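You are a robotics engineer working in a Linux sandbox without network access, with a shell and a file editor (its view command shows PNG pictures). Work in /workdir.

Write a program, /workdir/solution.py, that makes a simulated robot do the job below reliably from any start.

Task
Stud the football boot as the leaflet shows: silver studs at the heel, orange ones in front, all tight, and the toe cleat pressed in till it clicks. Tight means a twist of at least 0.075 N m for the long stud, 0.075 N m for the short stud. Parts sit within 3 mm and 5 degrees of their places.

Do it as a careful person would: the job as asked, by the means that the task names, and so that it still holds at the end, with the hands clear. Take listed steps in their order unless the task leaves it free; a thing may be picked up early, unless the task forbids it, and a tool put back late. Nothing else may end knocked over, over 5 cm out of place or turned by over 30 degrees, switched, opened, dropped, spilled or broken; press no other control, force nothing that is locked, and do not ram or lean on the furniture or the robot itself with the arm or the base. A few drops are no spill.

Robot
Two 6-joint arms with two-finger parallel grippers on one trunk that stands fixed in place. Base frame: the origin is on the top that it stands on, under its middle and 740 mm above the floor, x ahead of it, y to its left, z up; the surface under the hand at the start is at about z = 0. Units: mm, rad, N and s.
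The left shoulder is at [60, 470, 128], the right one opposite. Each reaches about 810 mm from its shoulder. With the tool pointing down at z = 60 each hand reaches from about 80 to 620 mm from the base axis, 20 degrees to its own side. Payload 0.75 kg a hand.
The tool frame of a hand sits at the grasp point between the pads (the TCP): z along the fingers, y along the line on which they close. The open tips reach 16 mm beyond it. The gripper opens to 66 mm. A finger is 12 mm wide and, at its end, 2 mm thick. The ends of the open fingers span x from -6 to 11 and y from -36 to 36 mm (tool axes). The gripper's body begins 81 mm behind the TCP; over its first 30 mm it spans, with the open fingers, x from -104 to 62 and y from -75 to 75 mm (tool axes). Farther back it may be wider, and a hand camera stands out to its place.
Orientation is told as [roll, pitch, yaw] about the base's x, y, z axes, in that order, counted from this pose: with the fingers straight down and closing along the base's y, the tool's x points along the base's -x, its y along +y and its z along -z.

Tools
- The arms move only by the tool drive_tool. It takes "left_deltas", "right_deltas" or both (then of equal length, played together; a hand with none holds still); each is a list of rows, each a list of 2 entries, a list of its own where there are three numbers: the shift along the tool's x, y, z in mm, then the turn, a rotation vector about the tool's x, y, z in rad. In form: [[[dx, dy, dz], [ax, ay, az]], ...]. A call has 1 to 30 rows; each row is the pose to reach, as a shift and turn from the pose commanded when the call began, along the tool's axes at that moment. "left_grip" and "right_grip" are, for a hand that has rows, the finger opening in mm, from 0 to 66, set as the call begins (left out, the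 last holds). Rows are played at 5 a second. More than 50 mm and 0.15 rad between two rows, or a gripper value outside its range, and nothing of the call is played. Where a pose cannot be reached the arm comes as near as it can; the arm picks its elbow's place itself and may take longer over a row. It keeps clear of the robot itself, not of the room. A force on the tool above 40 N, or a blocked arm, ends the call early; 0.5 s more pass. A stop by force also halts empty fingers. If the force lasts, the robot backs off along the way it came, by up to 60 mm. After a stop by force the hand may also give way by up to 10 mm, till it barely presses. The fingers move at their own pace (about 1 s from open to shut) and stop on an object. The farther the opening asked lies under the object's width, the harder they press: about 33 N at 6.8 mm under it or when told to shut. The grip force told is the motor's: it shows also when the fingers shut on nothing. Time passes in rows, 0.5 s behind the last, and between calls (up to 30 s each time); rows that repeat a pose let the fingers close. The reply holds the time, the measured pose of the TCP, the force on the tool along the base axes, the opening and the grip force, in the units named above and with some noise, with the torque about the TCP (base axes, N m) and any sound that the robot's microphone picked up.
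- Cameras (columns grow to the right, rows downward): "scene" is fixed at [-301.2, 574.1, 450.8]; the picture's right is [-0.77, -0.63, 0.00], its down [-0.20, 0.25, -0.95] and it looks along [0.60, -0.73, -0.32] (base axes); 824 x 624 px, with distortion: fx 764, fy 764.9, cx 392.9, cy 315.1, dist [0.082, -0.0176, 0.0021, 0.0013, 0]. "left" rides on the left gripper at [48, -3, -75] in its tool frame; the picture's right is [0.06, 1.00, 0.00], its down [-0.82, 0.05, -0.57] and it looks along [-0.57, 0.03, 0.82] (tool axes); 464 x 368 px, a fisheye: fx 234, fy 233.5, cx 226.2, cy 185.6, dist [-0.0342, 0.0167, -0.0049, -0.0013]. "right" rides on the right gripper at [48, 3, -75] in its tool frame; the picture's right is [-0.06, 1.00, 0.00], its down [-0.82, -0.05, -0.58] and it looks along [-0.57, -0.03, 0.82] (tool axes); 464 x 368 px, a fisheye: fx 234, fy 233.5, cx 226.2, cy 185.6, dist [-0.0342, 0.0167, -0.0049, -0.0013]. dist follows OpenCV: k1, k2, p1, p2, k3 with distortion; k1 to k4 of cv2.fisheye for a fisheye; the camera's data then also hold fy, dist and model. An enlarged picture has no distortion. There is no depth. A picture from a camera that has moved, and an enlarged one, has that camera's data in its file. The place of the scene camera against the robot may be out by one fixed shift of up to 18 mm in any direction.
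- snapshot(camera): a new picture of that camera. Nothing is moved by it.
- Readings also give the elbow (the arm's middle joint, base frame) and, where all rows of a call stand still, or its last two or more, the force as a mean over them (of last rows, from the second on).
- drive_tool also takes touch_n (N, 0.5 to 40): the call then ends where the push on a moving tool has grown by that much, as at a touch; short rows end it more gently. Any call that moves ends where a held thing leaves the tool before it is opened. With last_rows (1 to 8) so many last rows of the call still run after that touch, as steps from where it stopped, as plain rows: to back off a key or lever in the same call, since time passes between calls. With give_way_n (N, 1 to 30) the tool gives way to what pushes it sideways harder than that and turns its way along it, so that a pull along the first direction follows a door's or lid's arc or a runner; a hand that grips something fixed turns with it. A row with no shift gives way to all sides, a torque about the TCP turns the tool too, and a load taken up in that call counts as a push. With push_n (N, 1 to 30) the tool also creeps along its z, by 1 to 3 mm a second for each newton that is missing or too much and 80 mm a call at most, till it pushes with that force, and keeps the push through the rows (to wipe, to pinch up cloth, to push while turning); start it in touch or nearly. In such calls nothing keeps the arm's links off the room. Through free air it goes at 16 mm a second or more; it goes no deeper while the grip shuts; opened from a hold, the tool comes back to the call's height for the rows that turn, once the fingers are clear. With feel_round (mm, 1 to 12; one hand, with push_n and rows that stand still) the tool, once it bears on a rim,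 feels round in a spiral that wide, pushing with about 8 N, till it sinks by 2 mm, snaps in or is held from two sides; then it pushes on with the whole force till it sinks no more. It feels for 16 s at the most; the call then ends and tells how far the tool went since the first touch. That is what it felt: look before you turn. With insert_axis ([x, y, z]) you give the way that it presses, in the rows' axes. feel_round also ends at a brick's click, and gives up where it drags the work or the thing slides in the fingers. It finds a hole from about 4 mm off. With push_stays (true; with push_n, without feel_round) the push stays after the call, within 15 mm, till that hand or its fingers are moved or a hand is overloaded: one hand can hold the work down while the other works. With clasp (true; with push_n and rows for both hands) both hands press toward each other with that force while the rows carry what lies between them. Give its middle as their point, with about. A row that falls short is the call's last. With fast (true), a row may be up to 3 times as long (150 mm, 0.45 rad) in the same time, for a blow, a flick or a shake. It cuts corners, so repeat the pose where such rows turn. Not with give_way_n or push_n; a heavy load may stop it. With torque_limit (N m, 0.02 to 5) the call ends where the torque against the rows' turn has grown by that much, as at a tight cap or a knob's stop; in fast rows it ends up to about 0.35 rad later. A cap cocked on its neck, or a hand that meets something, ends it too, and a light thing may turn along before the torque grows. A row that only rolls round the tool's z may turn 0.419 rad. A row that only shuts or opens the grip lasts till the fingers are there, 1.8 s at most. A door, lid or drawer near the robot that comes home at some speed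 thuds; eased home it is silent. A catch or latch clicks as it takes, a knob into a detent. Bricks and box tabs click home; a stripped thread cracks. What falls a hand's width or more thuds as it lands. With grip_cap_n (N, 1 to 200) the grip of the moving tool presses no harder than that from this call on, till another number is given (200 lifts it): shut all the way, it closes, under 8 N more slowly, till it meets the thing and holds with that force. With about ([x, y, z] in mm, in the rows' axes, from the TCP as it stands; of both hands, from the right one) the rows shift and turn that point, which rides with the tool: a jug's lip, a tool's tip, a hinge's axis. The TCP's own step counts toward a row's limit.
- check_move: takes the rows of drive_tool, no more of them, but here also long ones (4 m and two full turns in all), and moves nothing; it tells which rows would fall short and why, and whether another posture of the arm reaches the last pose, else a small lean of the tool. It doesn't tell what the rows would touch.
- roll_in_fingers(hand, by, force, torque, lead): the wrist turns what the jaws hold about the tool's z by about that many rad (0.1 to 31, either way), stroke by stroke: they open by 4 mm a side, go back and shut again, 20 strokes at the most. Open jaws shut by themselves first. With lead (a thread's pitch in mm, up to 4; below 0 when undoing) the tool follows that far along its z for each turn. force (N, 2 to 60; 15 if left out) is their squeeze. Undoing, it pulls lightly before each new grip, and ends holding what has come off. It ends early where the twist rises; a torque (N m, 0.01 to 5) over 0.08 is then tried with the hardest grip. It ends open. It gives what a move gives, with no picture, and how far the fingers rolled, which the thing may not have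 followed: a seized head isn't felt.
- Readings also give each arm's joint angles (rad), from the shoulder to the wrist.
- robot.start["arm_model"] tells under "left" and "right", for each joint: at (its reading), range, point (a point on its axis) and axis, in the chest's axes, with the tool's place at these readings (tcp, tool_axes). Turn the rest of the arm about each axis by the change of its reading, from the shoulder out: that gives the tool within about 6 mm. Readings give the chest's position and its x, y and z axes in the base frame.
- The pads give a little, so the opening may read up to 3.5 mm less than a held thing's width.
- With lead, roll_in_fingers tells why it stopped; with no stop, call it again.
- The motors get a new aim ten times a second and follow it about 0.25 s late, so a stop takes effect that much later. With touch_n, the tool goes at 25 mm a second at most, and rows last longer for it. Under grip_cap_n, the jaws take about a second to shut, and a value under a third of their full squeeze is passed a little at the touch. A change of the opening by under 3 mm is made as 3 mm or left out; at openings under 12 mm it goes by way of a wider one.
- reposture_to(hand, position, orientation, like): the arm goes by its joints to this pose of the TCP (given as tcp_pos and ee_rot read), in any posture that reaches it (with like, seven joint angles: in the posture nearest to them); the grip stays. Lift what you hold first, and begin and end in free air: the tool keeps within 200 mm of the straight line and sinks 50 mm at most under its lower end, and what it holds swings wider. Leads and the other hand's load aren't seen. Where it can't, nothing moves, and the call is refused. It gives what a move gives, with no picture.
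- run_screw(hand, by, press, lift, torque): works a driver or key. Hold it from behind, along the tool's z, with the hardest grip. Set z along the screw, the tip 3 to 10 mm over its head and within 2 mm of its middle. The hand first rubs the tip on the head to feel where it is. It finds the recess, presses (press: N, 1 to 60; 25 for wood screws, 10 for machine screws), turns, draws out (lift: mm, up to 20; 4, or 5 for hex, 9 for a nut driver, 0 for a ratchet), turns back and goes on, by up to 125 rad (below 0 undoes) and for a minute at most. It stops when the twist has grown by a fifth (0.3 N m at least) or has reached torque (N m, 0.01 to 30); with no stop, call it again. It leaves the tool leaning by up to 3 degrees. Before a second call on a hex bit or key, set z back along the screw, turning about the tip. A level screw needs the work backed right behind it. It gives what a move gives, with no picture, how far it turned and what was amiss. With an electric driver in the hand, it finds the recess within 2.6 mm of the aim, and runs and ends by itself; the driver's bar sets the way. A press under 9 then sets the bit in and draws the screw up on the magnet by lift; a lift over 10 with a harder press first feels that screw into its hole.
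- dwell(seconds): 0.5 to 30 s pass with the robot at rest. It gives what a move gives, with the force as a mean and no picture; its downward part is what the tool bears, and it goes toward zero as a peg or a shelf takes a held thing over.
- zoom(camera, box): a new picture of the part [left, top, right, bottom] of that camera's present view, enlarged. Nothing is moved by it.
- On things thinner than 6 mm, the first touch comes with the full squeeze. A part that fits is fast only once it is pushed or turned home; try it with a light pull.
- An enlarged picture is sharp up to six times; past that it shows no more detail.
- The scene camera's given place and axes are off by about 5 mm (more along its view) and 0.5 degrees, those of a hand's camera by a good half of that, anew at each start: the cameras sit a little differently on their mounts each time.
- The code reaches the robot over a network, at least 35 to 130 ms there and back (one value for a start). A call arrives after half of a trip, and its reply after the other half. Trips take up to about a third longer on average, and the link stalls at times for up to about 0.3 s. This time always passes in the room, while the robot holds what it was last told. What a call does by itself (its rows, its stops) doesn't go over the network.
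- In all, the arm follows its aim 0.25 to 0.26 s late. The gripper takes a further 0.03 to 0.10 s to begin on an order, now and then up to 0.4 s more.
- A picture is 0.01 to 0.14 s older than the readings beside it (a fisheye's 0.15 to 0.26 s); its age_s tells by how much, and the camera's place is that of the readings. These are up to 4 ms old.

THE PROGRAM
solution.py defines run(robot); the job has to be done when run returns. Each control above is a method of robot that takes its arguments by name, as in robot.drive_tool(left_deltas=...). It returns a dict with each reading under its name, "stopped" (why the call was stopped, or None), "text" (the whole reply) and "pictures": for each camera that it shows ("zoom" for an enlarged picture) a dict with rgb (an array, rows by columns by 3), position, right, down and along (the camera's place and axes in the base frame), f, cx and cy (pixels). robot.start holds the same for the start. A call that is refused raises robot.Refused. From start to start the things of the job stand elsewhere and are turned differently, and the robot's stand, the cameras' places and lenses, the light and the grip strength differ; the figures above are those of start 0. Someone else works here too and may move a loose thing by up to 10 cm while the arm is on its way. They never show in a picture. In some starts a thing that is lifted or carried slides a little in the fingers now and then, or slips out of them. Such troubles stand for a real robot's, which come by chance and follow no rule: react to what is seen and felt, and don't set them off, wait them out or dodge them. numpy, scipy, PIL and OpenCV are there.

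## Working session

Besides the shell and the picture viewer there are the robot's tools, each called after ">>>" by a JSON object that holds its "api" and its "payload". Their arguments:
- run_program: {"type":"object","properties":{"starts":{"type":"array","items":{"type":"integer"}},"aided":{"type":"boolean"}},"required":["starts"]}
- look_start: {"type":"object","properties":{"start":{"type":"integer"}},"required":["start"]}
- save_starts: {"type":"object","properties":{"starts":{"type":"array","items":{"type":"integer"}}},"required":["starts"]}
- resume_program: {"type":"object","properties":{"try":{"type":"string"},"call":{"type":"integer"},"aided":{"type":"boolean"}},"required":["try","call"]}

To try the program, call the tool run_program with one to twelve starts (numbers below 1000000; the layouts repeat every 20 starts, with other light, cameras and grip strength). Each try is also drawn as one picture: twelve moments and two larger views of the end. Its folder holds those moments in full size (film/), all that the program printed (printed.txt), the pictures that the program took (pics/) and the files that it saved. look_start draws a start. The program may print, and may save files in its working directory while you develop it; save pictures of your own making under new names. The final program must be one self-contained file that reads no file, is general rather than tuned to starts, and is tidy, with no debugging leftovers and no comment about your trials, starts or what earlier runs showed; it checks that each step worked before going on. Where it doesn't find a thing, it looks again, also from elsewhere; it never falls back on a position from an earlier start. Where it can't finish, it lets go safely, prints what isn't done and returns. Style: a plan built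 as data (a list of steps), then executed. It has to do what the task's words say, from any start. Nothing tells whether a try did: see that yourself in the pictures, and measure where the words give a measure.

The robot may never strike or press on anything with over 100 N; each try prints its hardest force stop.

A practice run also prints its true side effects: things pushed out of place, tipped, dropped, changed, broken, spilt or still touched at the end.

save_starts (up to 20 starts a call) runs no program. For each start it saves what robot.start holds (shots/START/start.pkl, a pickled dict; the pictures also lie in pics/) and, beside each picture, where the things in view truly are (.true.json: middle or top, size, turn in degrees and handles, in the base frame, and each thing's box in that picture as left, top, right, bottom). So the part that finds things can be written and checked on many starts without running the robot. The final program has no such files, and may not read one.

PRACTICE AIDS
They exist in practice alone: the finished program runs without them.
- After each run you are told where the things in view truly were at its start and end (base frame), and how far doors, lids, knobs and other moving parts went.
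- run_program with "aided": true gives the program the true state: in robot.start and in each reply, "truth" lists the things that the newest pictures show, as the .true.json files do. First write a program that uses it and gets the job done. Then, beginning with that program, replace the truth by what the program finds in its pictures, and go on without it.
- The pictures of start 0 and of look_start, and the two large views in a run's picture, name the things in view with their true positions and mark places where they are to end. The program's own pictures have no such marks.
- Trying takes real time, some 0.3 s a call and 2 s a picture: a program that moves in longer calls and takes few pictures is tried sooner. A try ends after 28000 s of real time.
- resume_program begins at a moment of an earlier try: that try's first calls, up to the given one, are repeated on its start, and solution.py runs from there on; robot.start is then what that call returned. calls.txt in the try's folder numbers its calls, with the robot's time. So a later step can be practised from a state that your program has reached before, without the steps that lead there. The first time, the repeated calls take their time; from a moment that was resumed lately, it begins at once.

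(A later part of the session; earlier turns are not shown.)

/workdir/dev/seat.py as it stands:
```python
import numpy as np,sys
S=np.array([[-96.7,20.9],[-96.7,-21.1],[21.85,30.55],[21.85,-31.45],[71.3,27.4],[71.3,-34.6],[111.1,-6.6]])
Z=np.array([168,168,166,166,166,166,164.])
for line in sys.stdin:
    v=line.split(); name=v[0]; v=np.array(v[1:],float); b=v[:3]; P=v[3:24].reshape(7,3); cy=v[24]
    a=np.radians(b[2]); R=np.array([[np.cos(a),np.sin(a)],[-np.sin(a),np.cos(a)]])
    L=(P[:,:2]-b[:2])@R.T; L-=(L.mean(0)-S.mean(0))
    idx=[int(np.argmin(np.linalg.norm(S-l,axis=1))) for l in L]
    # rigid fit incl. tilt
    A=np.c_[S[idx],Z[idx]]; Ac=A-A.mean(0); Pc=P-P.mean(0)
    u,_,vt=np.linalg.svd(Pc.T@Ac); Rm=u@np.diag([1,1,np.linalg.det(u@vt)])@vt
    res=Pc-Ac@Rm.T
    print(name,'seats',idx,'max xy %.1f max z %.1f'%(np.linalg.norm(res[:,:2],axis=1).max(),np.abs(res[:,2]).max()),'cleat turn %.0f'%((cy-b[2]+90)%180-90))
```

View /workdir/runs/058_start31233/film.png

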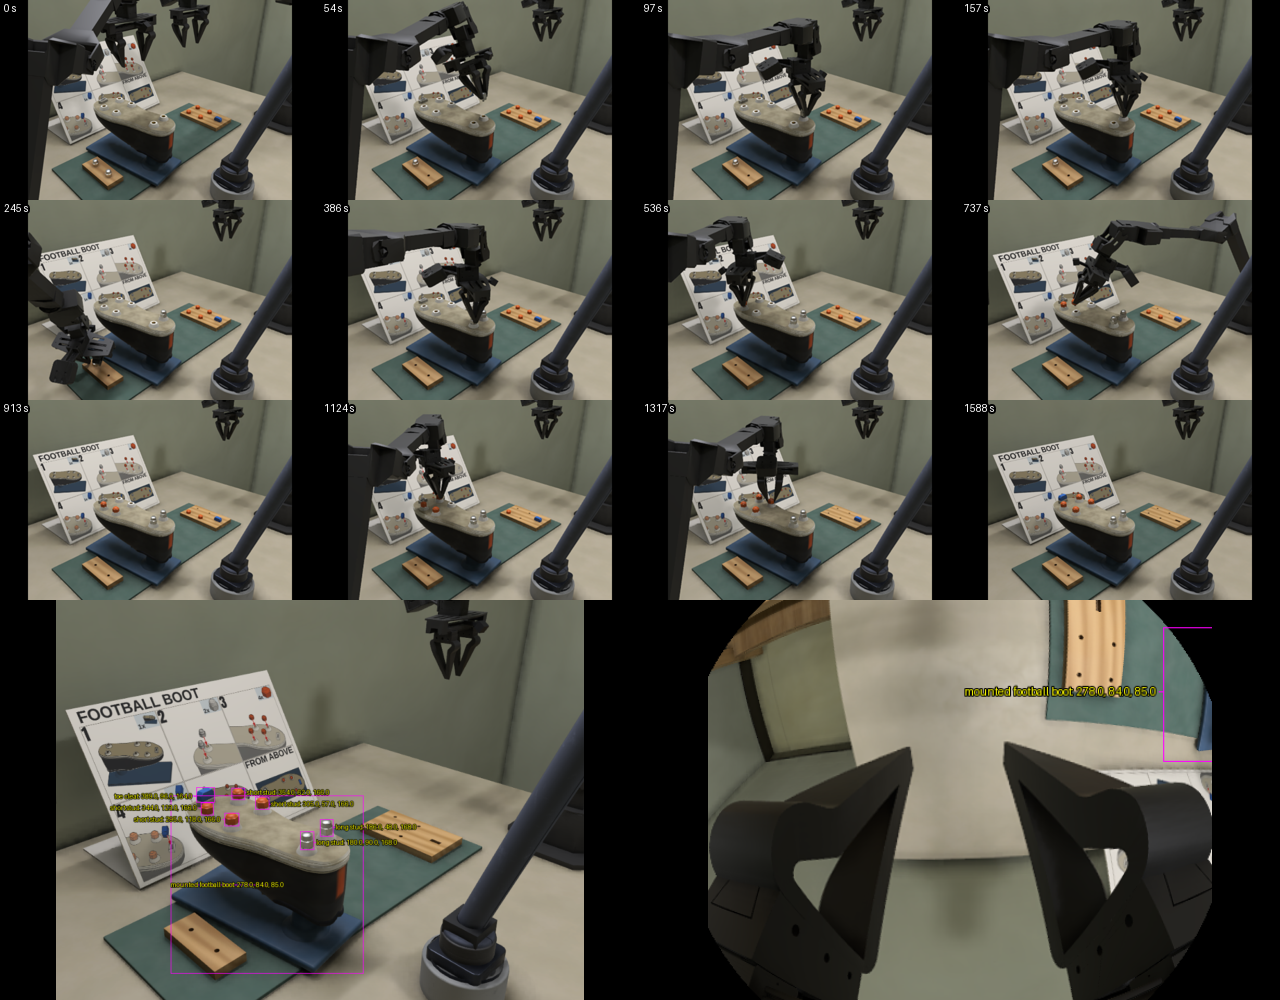

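>>> {"api": "run_program", "payload": {"starts": [50121,51242,52363,53484,54505,55626,56749,57871,58993,59108,60237,61354]}}

```text
start 50121: the program ran to its end; ended at 1377 s after 760 calls; force stops 0; side effects: none; picture: runs/059_start50121/film.png
truly, at the start (base frame, mm): mounted football boot middle [305.0, -25.0, 85.0], turned -90.0 degrees; long stud middle [355.0, 190.0, 25.0], turned -90.0 degrees; long stud middle [295.0, 190.0, 25.0], turned -90.0 degrees; short stud middle [370.0, -230.0, 23.0], turned -90.0 degrees; short stud middle [315.0, -230.0, 23.0], turned -90.0 degrees; short stud middle [370.0, -285.0, 23.0], turned -90.0 degrees; short stud middle [315.0, -285.0, 23.0], turned -90.0 degrees; toe cleat middle [260.0, -257.0, 24.0], turned -90.0 degrees; stud kit board middle [325.0, -25.0, 10.0], turned -90.0 degrees; stud leaflet middle [620.0, -25.0, 133.0], turned -90.0 degrees
truly, at the end (base frame, mm): mounted football boot middle [305.0, -24.0, 85.0], turned -90.0 degrees; long stud middle [284.0, 72.0, 168.0], turned 180.0 degrees; long stud middle [326.0, 72.0, 168.0], turned 120.0 degrees; short stud middle [271.0, -96.0, 166.0], turned 14.0 degrees; short stud middle [333.0, -96.0, 166.0], turned 104.0 degrees; short stud middle [274.0, -46.0, 166.0], turned -120.0 degrees; short stud middle [336.0, -46.0, 166.0], turned -31.0 degrees; toe cleat middle [299.0, -136.0, 164.0], turned -90.0 degrees

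start 51242: the program ran to its end; ended at 1366 s after 745 calls; force stops 0; side effects: none; picture: runs/059_start51242/film.png
truly, at the start (base frame, mm): mounted football boot middle [259.0, 72.0, 85.0], turned -95.0 degrees; long stud middle [240.0, 241.0, 25.0], turned -89.0 degrees; short stud middle [323.0, -177.0, 23.0], turned -89.0 degrees; short stud middle [268.0, -178.0, 23.0], turned -89.0 degrees; short stud middle [324.0, -232.0, 23.0], turned -89.0 degrees; short stud middle [269.0, -233.0, 23.0], turned -89.0 degrees; toe cleat middle [214.0, -207.0, 24.0], turned -89.0 degrees; stud kit board middle [274.0, 27.0, 10.0], turned -89.0 degrees; stud leaflet middle [570.0, 25.0, 133.0], turned -90.0 degrees
truly, at the end (base frame, mm): mounted football boot middle [259.0, 72.0, 85.0], turned -95.0 degrees; long stud middle [247.0, 169.0, 168.0], turned 70.0 degrees; long stud middle [288.0, 166.0, 168.0], turned 100.0 degrees; short stud middle [218.0, 4.0, 166.0], turned 144.0 degrees; short stud middle [280.0, -2.0, 166.0], turned -21.0 degrees; short stud middle [226.0, 53.0, 166.0], turned -156.0 degrees; short stud middle [288.0, 47.0, 166.0], turned -96.0 degrees; toe cleat middle [243.0, -39.0, 164.0], turned -95.0 degrees

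start 52363: the program ran to its end; ended at 1278 s after 747 calls; force stops 0; side effects: none; picture: runs/059_start52363/film.png
truly, at the start (base frame, mm): mounted football boot middle [212.0, -1.0, 85.0], turned -112.0 degrees; long stud middle [255.0, 190.0, 25.0], turned -90.0 degrees; long stud middle [195.0, 190.0, 25.0], turned -90.0 degrees; short stud middle [270.0, -230.0, 23.0], turned -90.0 degrees; short stud middle [215.0, -230.0, 23.0], turned -90.0 degrees; short stud middle [270.0, -285.0, 23.0], turned -90.0 degrees; short stud middle [215.0, -285.0, 23.0], turned -90.0 degrees; toe cleat middle [160.0, -257.0, 24.0], turned -90.0 degrees; stud kit board middle [225.0, -25.0, 10.0], turned -90.0 degrees; stud leaflet middle [520.0, -25.0, 133.0], turned -90.0 degrees
truly, at the end (base frame, mm): mounted football boot middle [212.0, -1.0, 85.0], turned -112.0 degrees; long stud middle [228.0, 96.0, 168.0], turned 53.0 degrees; long stud middle [267.0, 81.0, 168.0], turned -37.0 degrees; short stud middle [211.0, -77.0, 166.0], turned 142.0 degrees; short stud middle [154.0, -54.0, 166.0], turned -22.0 degrees; short stud middle [232.0, -33.0, 166.0], turned -82.0 degrees; short stud middle [175.0, -10.0, 166.0], turned -143.0 degrees; toe cleat middle [165.0, -102.0, 164.0], turned -112.0 degrees

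start 53484: the program ran to its end; ended at 1343 s after 785 calls; force stops 0; side effects: none; picture: runs/059_start53484/film.png
truly, at the start (base frame, mm): mounted football boot middle [223.0, 3.0, 85.0], turned -77.0 degrees; long stud middle [255.0, 190.0, 25.0], turned -90.0 degrees; long stud middle [195.0, 190.0, 25.0], turned -90.0 degrees; short stud middle [270.0, -230.0, 23.0], turned -90.0 degrees; short stud middle [215.0, -230.0, 23.0], turned -90.0 degrees; short stud middle [270.0, -285.0, 23.0], turned -90.0 degrees; short stud middle [215.0, -285.0, 23.0], turned -90.0 degrees; toe cleat middle [160.0, -257.0, 24.0], turned -90.0 degrees; stud kit board middle [225.0, -25.0, 10.0], turned -90.0 degrees; stud leaflet middle [520.0, -25.0, 133.0], turned -90.0 degrees
truly, at the end (base frame, mm): mounted football boot middle [224.0, 4.0, 85.0], turned -77.0 degrees; long stud middle [182.0, 93.0, 168.0], turned 73.0 degrees; long stud middle [223.0, 102.0, 168.0], turned 118.0 degrees; short stud middle [207.0, -74.0, 166.0], turned 148.0 degrees; short stud middle [267.0, -60.0, 166.0], turned -3.0 degrees; short stud middle [198.0, -25.0, 166.0], turned -168.0 degrees; short stud middle [259.0, -11.0, 166.0], turned -19.0 degrees; toe cleat middle [243.0, -106.0, 164.0], turned -77.0 degrees

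start 54505: the program ran to its end; ended at 1445 s after 786 calls; force stops 0; side effects: none; picture: runs/059_start54505/film.png
truly, at the start (base frame, mm): mounted football boot middle [194.0, 45.0, 85.0], turned 85.0 degrees; long stud middle [244.0, 227.0, 25.0], turned -88.0 degrees; long stud middle [184.0, 225.0, 25.0], turned -88.0 degrees; short stud middle [272.0, -192.0, 23.0], turned -88.0 degrees; short stud middle [217.0, -194.0, 23.0], turned -88.0 degrees; short stud middle [274.0, -247.0, 23.0], turned -88.0 degrees; short stud middle [219.0, -249.0, 23.0], turned -88.0 degrees; toe cleat middle [163.0, -223.0, 24.0], turned -88.0 degrees; stud kit board middle [221.0, 11.0, 10.0], turned -88.0 degrees; stud leaflet middle [520.0, 26.0, 133.0], turned -92.0 degrees
truly, at the end (base frame, mm): mounted football boot middle [195.0, 45.0, 85.0], turned 85.0 degrees; long stud middle [165.0, -49.0, 168.0], turned -96.0 degrees; long stud middle [207.0, -52.0, 168.0], turned -81.0 degrees; short stud middle [166.0, 70.0, 166.0], turned -6.0 degrees; short stud middle [227.0, 64.0, 166.0], turned 130.0 degrees; short stud middle [173.0, 119.0, 166.0], turned -96.0 degrees; short stud middle [235.0, 114.0, 166.0], turned 129.0 degrees; toe cleat middle [210.0, 156.0, 164.0], turned -95.0 degrees

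start 55626: the program ran to its end; ended at 1360 s after 777 calls; force stops 0; side effects: none; picture: runs/059_start55626/film.png
truly, at the start (base frame, mm): mounted football boot middle [258.0, -71.0, 85.0], turned 14.0 degrees; long stud middle [305.0, 190.0, 25.0], turned -90.0 degrees; long stud middle [245.0, 190.0, 25.0], turned -90.0 degrees; short stud middle [320.0, -230.0, 23.0], turned -90.0 degrees; short stud middle [265.0, -230.0, 23.0], turned -90.0 degrees; short stud middle [320.0, -285.0, 23.0], turned -90.0 degrees; short stud middle [265.0, -285.0, 23.0], turned -90.0 degrees; toe cleat middle [210.0, -257.0, 24.0], turned -90.0 degrees
truly, at the end (base frame, mm): mounted football boot middle [258.0, -71.0, 85.0], turned 14.0 degrees; long stud middle [160.0, -75.0, 168.0], turned 164.0 degrees; long stud middle [170.0, -115.0, 168.0], turned 0.0 degrees; short stud middle [287.0, -96.0, 166.0], turned -166.0 degrees; short stud middle [336.0, -86.0, 166.0], turned 45.0 degrees; short stud middle [272.0, -36.0, 166.0], turned -17.0 degrees; short stud middle [321.0, -26.0, 166.0], turned 44.0 degrees; toe cleat middle [368.0, -49.0, 164.0], turned 15.0 degrees

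start 56749: the program ran to its end; ended at 1419 s after 787 calls; force stops 0; side effects: none; picture: runs/059_start56749/film.png
truly, at the start (base frame, mm): mounted football boot middle [258.0, -26.0, 85.0], turned -7.0 degrees; long stud middle [305.0, 290.0, 25.0], turned -90.0 degrees; long stud middle [245.0, 290.0, 25.0], turned -90.0 degrees; short stud middle [320.0, -130.0, 23.0], turned -90.0 degrees; short stud middle [265.0, -130.0, 23.0], turned -90.0 degrees; short stud middle [320.0, -185.0, 23.0], turned -90.0 degrees; short stud middle [265.0, -185.0, 23.0], turned -90.0 degrees; toe cleat middle [210.0, -157.0, 24.0], turned -90.0 degrees; stud kit board middle [275.0, 75.0, 10.0], turned -90.0 degrees; stud leaflet middle [570.0, 75.0, 133.0], turned -90.0 degrees
truly, at the end (base frame, mm): mounted football boot middle [257.0, -29.0, 85.0], turned -8.0 degrees; long stud middle [163.0, 3.0, 168.0], turned 7.0 degrees; long stud middle [158.0, -39.0, 167.0], turned -114.0 degrees; short stud middle [274.0, -65.0, 165.0], turned 126.0 degrees; short stud middle [322.0, -74.0, 166.0], turned 143.0 degrees; short stud middle [282.0, -3.0, 167.0], turned -158.0 degrees; short stud middle [330.0, -13.0, 167.0], turned 112.0 degrees; toe cleat middle [365.0, -52.0, 165.0], turned -8.0 degrees

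start 57871: the program ran to its end; ended at 1464 s after 798 calls; force stops 0; side effects: none; picture: runs/059_start57871/film.png
truly, at the start (base frame, mm): mounted football boot middle [224.0, -97.0, 83.0], turned -179.0 degrees; long stud middle [301.0, 191.0, 25.0], turned -89.0 degrees; long stud middle [241.0, 191.0, 25.0], turned -89.0 degrees; short stud middle [321.0, -228.0, 23.0], turned -89.0 degrees; short stud middle [266.0, -229.0, 23.0], turned -89.0 degrees; short stud middle [322.0, -283.0, 23.0], turned -89.0 degrees; short stud middle [267.0, -284.0, 23.0], turned -89.0 degrees; toe cleat middle [212.0, -257.0, 24.0], turned -89.0 degrees; stud kit board middle [274.0, -24.0, 10.0], turned -89.0 degrees; stud leaflet middle [573.0, -44.0, 133.0], turned -89.0 degrees
truly, at the end (base frame, mm): mounted football boot middle [220.0, -97.0, 83.0], turned -179.0 degrees; long stud middle [315.0, -75.0, 168.0], turned 179.0 degrees; long stud middle [316.0, -117.0, 168.0], turned 166.0 degrees; short stud middle [148.0, -126.0, 164.0], turned 31.0 degrees; short stud middle [198.0, -128.0, 164.0], turned 15.0 degrees; short stud middle [148.0, -64.0, 164.0], turned 151.0 degrees; short stud middle [197.0, -66.0, 164.0], turned 150.0 degrees; toe cleat middle [108.0, -92.0, 162.0], turned 1.0 degrees

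start 58993: the program ran to its end; ended at 1526 s after 839 calls; force stops 0; side effects: none; picture: runs/059_start58993/film.png
truly, at the start (base frame, mm): mounted football boot middle [277.0, 84.0, 85.0], turned 9.0 degrees; long stud middle [305.0, 190.0, 25.0], turned -90.0 degrees; long stud middle [245.0, 190.0, 25.0], turned -90.0 degrees; short stud middle [320.0, -230.0, 23.0], turned -90.0 degrees; short stud middle [265.0, -230.0, 23.0], turned -90.0 degrees; short stud middle [320.0, -285.0, 23.0], turned -90.0 degrees; short stud middle [265.0, -285.0, 23.0], turned -90.0 degrees; toe cleat middle [210.0, -257.0, 24.0], turned -90.0 degrees; stud kit board middle [275.0, -25.0, 10.0], turned -90.0 degrees; stud leaflet middle [570.0, -26.0, 133.0], turned -88.0 degrees
truly, at the end (base frame, mm): mounted football boot middle [280.0, 82.0, 85.0], turned 8.0 degrees; long stud middle [181.0, 90.0, 168.0], turned -172.0 degrees; long stud middle [187.0, 49.0, 168.0], turned -158.0 degrees; short stud middle [305.0, 54.0, 166.0], turned -54.0 degrees; short stud middle [355.0, 58.0, 166.0], turned -113.0 degrees; short stud middle [297.0, 116.0, 166.0], turned -23.0 degrees; short stud middle [347.0, 119.0, 166.0], turned 127.0 degrees; toe cleat middle [391.0, 91.0, 164.0], turned 8.0 degrees
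insert orange stud: the orange stud has tipped in the fingers

start 59108: the program ran to its end; ended at 1474 s after 802 calls; force stops 0; side effects: none; picture: runs/059_start59108/film.png
truly, at the start (base frame, mm): mounted football boot middle [302.0, 1.0, 85.0], turned -13.0 degrees; long stud middle [355.0, 190.0, 25.0], turned -90.0 degrees; long stud middle [295.0, 190.0, 25.0], turned -90.0 degrees; short stud middle [370.0, -230.0, 23.0], turned -90.0 degrees; short stud middle [315.0, -230.0, 23.0], turned -90.0 degrees; short stud middle [370.0, -285.0, 23.0], turned -90.0 degrees; short stud middle [315.0, -285.0, 23.0], turned -90.0 degrees; toe cleat middle [260.0, -257.0, 24.0], turned -90.0 degrees; stud kit board middle [325.0, -25.0, 10.0], turned -90.0 degrees; stud leaflet middle [620.0, -25.0, 133.0], turned -90.0 degrees
truly, at the end (base frame, mm): mounted football boot middle [303.0, 0.0, 85.0], turned -12.0 degrees; long stud middle [212.0, 40.0, 168.0], turned 3.0 degrees; long stud middle [203.0, -1.0, 167.0], turned -102.0 degrees; short stud middle [316.0, -36.0, 165.0], turned 167.0 degrees; short stud middle [364.0, -50.0, 166.0], turned 17.0 degrees; short stud middle [330.0, 24.0, 167.0], turned -133.0 degrees; short stud middle [377.0, 11.0, 167.0], turned 34.0 degrees; toe cleat middle [409.0, -31.0, 165.0], turned 167.0 degrees

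start 60237: the program ran to its end; ended at 1379 s after 779 calls; force stops 0; side effects: none; picture: runs/059_start60237/film.png
truly, at the start (base frame, mm): mounted football boot middle [249.0, -11.0, 83.0], turned -171.0 degrees; long stud middle [305.0, 190.0, 25.0], turned -90.0 degrees; long stud middle [245.0, 190.0, 25.0], turned -90.0 degrees; short stud middle [320.0, -230.0, 23.0], turned -90.0 degrees; short stud middle [265.0, -230.0, 23.0], turned -90.0 degrees; short stud middle [320.0, -285.0, 23.0], turned -90.0 degrees; short stud middle [265.0, -285.0, 23.0], turned -90.0 degrees; toe cleat middle [210.0, -257.0, 24.0], turned -90.0 degrees; stud kit board middle [275.0, -25.0, 10.0], turned -90.0 degrees; stud leaflet middle [570.0, 49.0, 133.0], turned -88.0 degrees
truly, at the end (base frame, mm): mounted football boot middle [249.0, -10.0, 83.0], turned -171.0 degrees; long stud middle [340.0, 26.0, 168.0], turned 173.0 degrees; long stud middle [346.0, -16.0, 168.0], turned 38.0 degrees; short stud middle [182.0, -49.0, 164.0], turned 144.0 degrees; short stud middle [231.0, -44.0, 165.0], turned -37.0 degrees; short stud middle [172.0, 12.0, 164.0], turned 144.0 degrees; short stud middle [221.0, 17.0, 165.0], turned 174.0 degrees; toe cleat middle [137.0, -22.0, 162.0], turned 9.0 degrees

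start 61354: the program ran to its end; ended at 1509 s after 800 calls; force stops 0; side effects: none; picture: runs/059_start61354/film.png
truly, at the start (base frame, mm): mounted football boot middle [258.0, 37.0, 85.0], turned -5.0 degrees; long stud middle [305.0, 190.0, 25.0], turned -90.0 degrees; long stud middle [245.0, 190.0, 25.0], turned -90.0 degrees; short stud middle [320.0, -230.0, 23.0], turned -90.0 degrees; short stud middle [265.0, -230.0, 23.0], turned -90.0 degrees; short stud middle [320.0, -285.0, 23.0], turned -90.0 degrees; short stud middle [265.0, -285.0, 23.0], turned -90.0 degrees; toe cleat middle [210.0, -257.0, 24.0], turned -90.0 degrees; stud kit board middle [275.0, -25.0, 10.0], turned -90.0 degrees; stud leaflet middle [570.0, -25.0, 133.0], turned -90.0 degrees
truly, at the end (base frame, mm): mounted football boot middle [259.0, 35.0, 84.0], turned -4.0 degrees; long stud middle [164.0, 63.0, 166.0], turned 11.0 degrees; long stud middle [161.0, 22.0, 166.0], turned -110.0 degrees; short stud middle [278.0, 3.0, 165.0], turned -154.0 degrees; short stud middle [327.0, -4.0, 166.0], turned 116.0 degrees; short stud middle [282.0, 64.0, 165.0], turned -125.0 degrees; short stud middle [332.0, 58.0, 166.0], turned -109.0 degrees; toe cleat middle [369.0, 21.0, 164.0], turned 176.0 degrees
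insert orange stud: the orange stud has tipped in the fingers
```

```bash
cd /workdir; python dev/seat.py <<E
50121 305 -24 -90 284 72 168 326 72 168 271 -96 166 333 -96 166 274 -46 166 336 -46 166 299 -136 164 -90
51242 259 72 -95 247 169 168 288 166 168 218 4 166 280 -2 166 226 53 166 288 47 166 243 -39 164 -95
52363 212 -1 -112 228 96 168 267 81 168 211 -77 166 154 -54 166 232 -33 166 175 -10 166 165 -102 164 -112
53484 224 4 -77 182 93 168 223 102 168 207 -74 166 267 -60 166 198 -25 166 259 -11 166 243 -106 164 -77
54505 195 45 85 165 -49 168 207 -52 168 166 70 166 227 64 166 173 119 166 235 114 166 210 156 164 -95
55626 258 -71 14 160 -75 168 170 -115 168 287 -96 166 336 -86 166 272 -36 166 321 -26 166 368 -49 164 15
56749 257 -29 -8 163 3 168 158 -39 167 274 -65 165 322 -74 166 282 -3 167 330 -13 167 365 -52 165 -8
57871 220 -97 -179 315 -75 168 316 -117 168 148 -126 164 198 -128 164 148 -64 164 197 -66 164 108 -92 162 1
58993 280 82 8 181 90 168 187 49 168 305 54 166 355 58 166 297 116 166 347 119 166 391 91 164 8
59108 303 0 -12 212 40 168 203 -1 167 316 -36 165 364 -50 166 330 24 167 377 11 167 409 -31 165 167
60237 249 -10 -171 340 26 168 346 -16 168 182 -49 164 231 -44 165 172 12 164 221 17 165 137 -22 162 9
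61354 259 35 -4 164 63 166 161 22 166 278 3 165 327 -4 166 282 64 165 332 58 166 369 21 164 176
E
grep -l "Not done" runs/05[89]_*/printed.txt | wc -l; cmp solution.py final_058.py && cmp solution.py runs/059_start61354/solution.py && echo same; grep -n -i -E "open\(|pickle|truth|debug|trial|TODO|sleep" solution.py; wc -l solution.py
```

```text
50121 seats [1, 0, 5, 4, 3, 2, 6] max xy 0.5 max z 0.0 cleat turn 0
51242 seats [1, 0, 5, 4, 3, 2, 6] max xy 0.7 max z 0.0 cleat turn 0
52363 seats [1, 0, 4, 5, 2, 3, 6] max xy 0.8 max z 0.0 cleat turn 0
53484 seats [1, 0, 5, 4, 3, 2, 6] max xy 0.6 max z 0.0 cleat turn 0
54505 seats [0, 1, 2, 3, 4, 5, 6] max xy 0.8 max z 0.0 cleat turn 0
55626 seats [0, 1, 3, 5, 2, 4, 6] max xy 0.7 max z 0.0 cleat turn 1
56749 seats [0, 1, 3, 5, 2, 4, 6] max xy 0.6 max z 0.5 cleat turn 0
57871 seats [1, 0, 4, 2, 5, 3, 6] max xy 0.6 max z 0.5 cleat turn 0
58993 seats [0, 1, 3, 5, 2, 4, 6] max xy 0.6 max z 0.0 cleat turn 0
59108 seats [0, 1, 3, 5, 2, 4, 6] max xy 0.5 max z 0.5 cleat turn -1
60237 seats [1, 0, 4, 2, 5, 3, 6] max xy 0.6 max z 0.3 cleat turn 0
61354 seats [0, 1, 3, 5, 2, 4, 6] max xy 0.8 max z 0.3 cleat turn 0
0
same
1480 solution.py
```

View /workdir/runs/059_start61354/film.png

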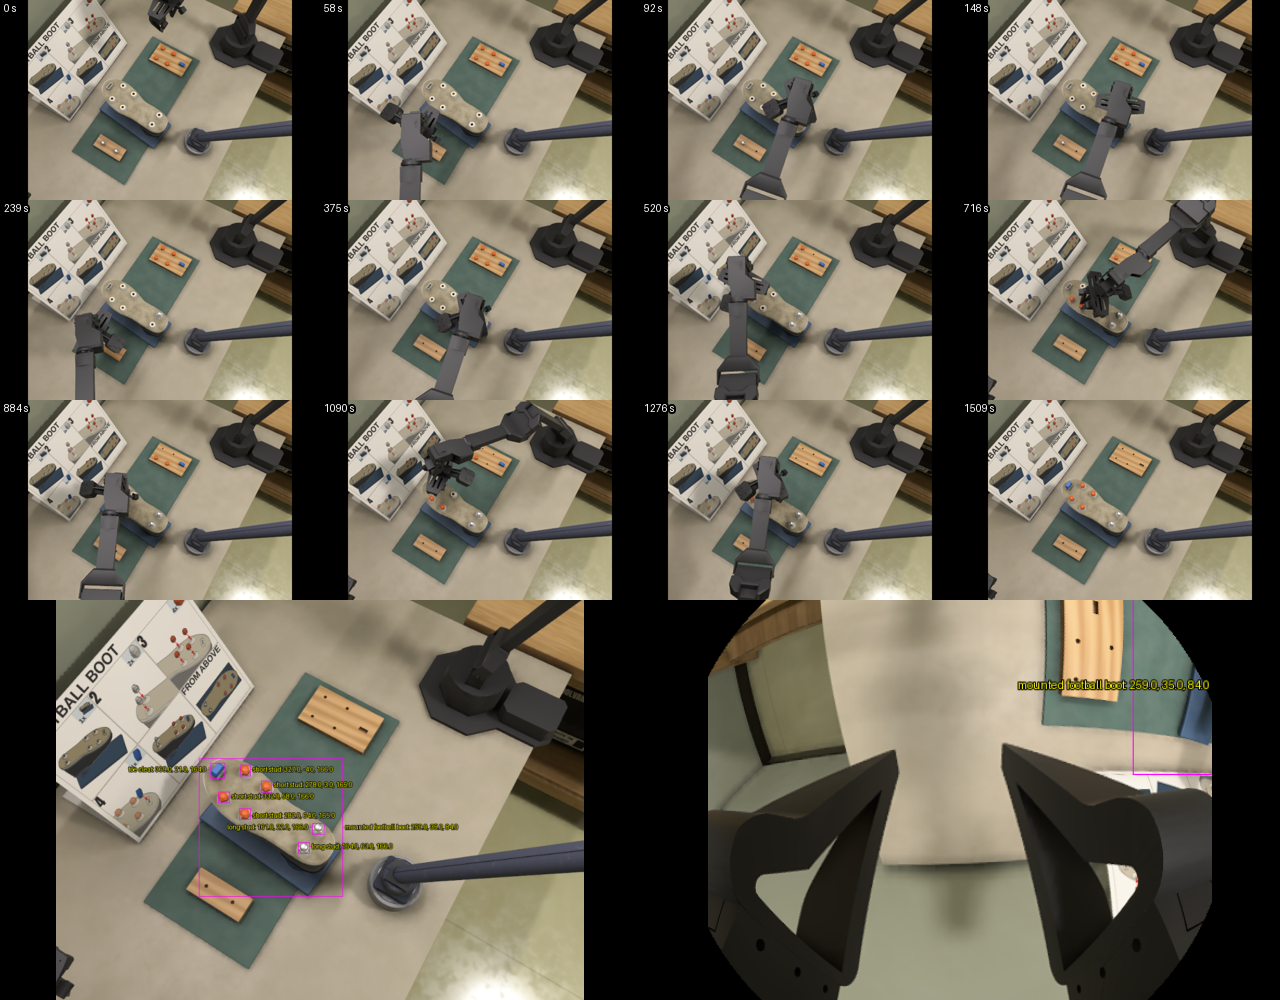

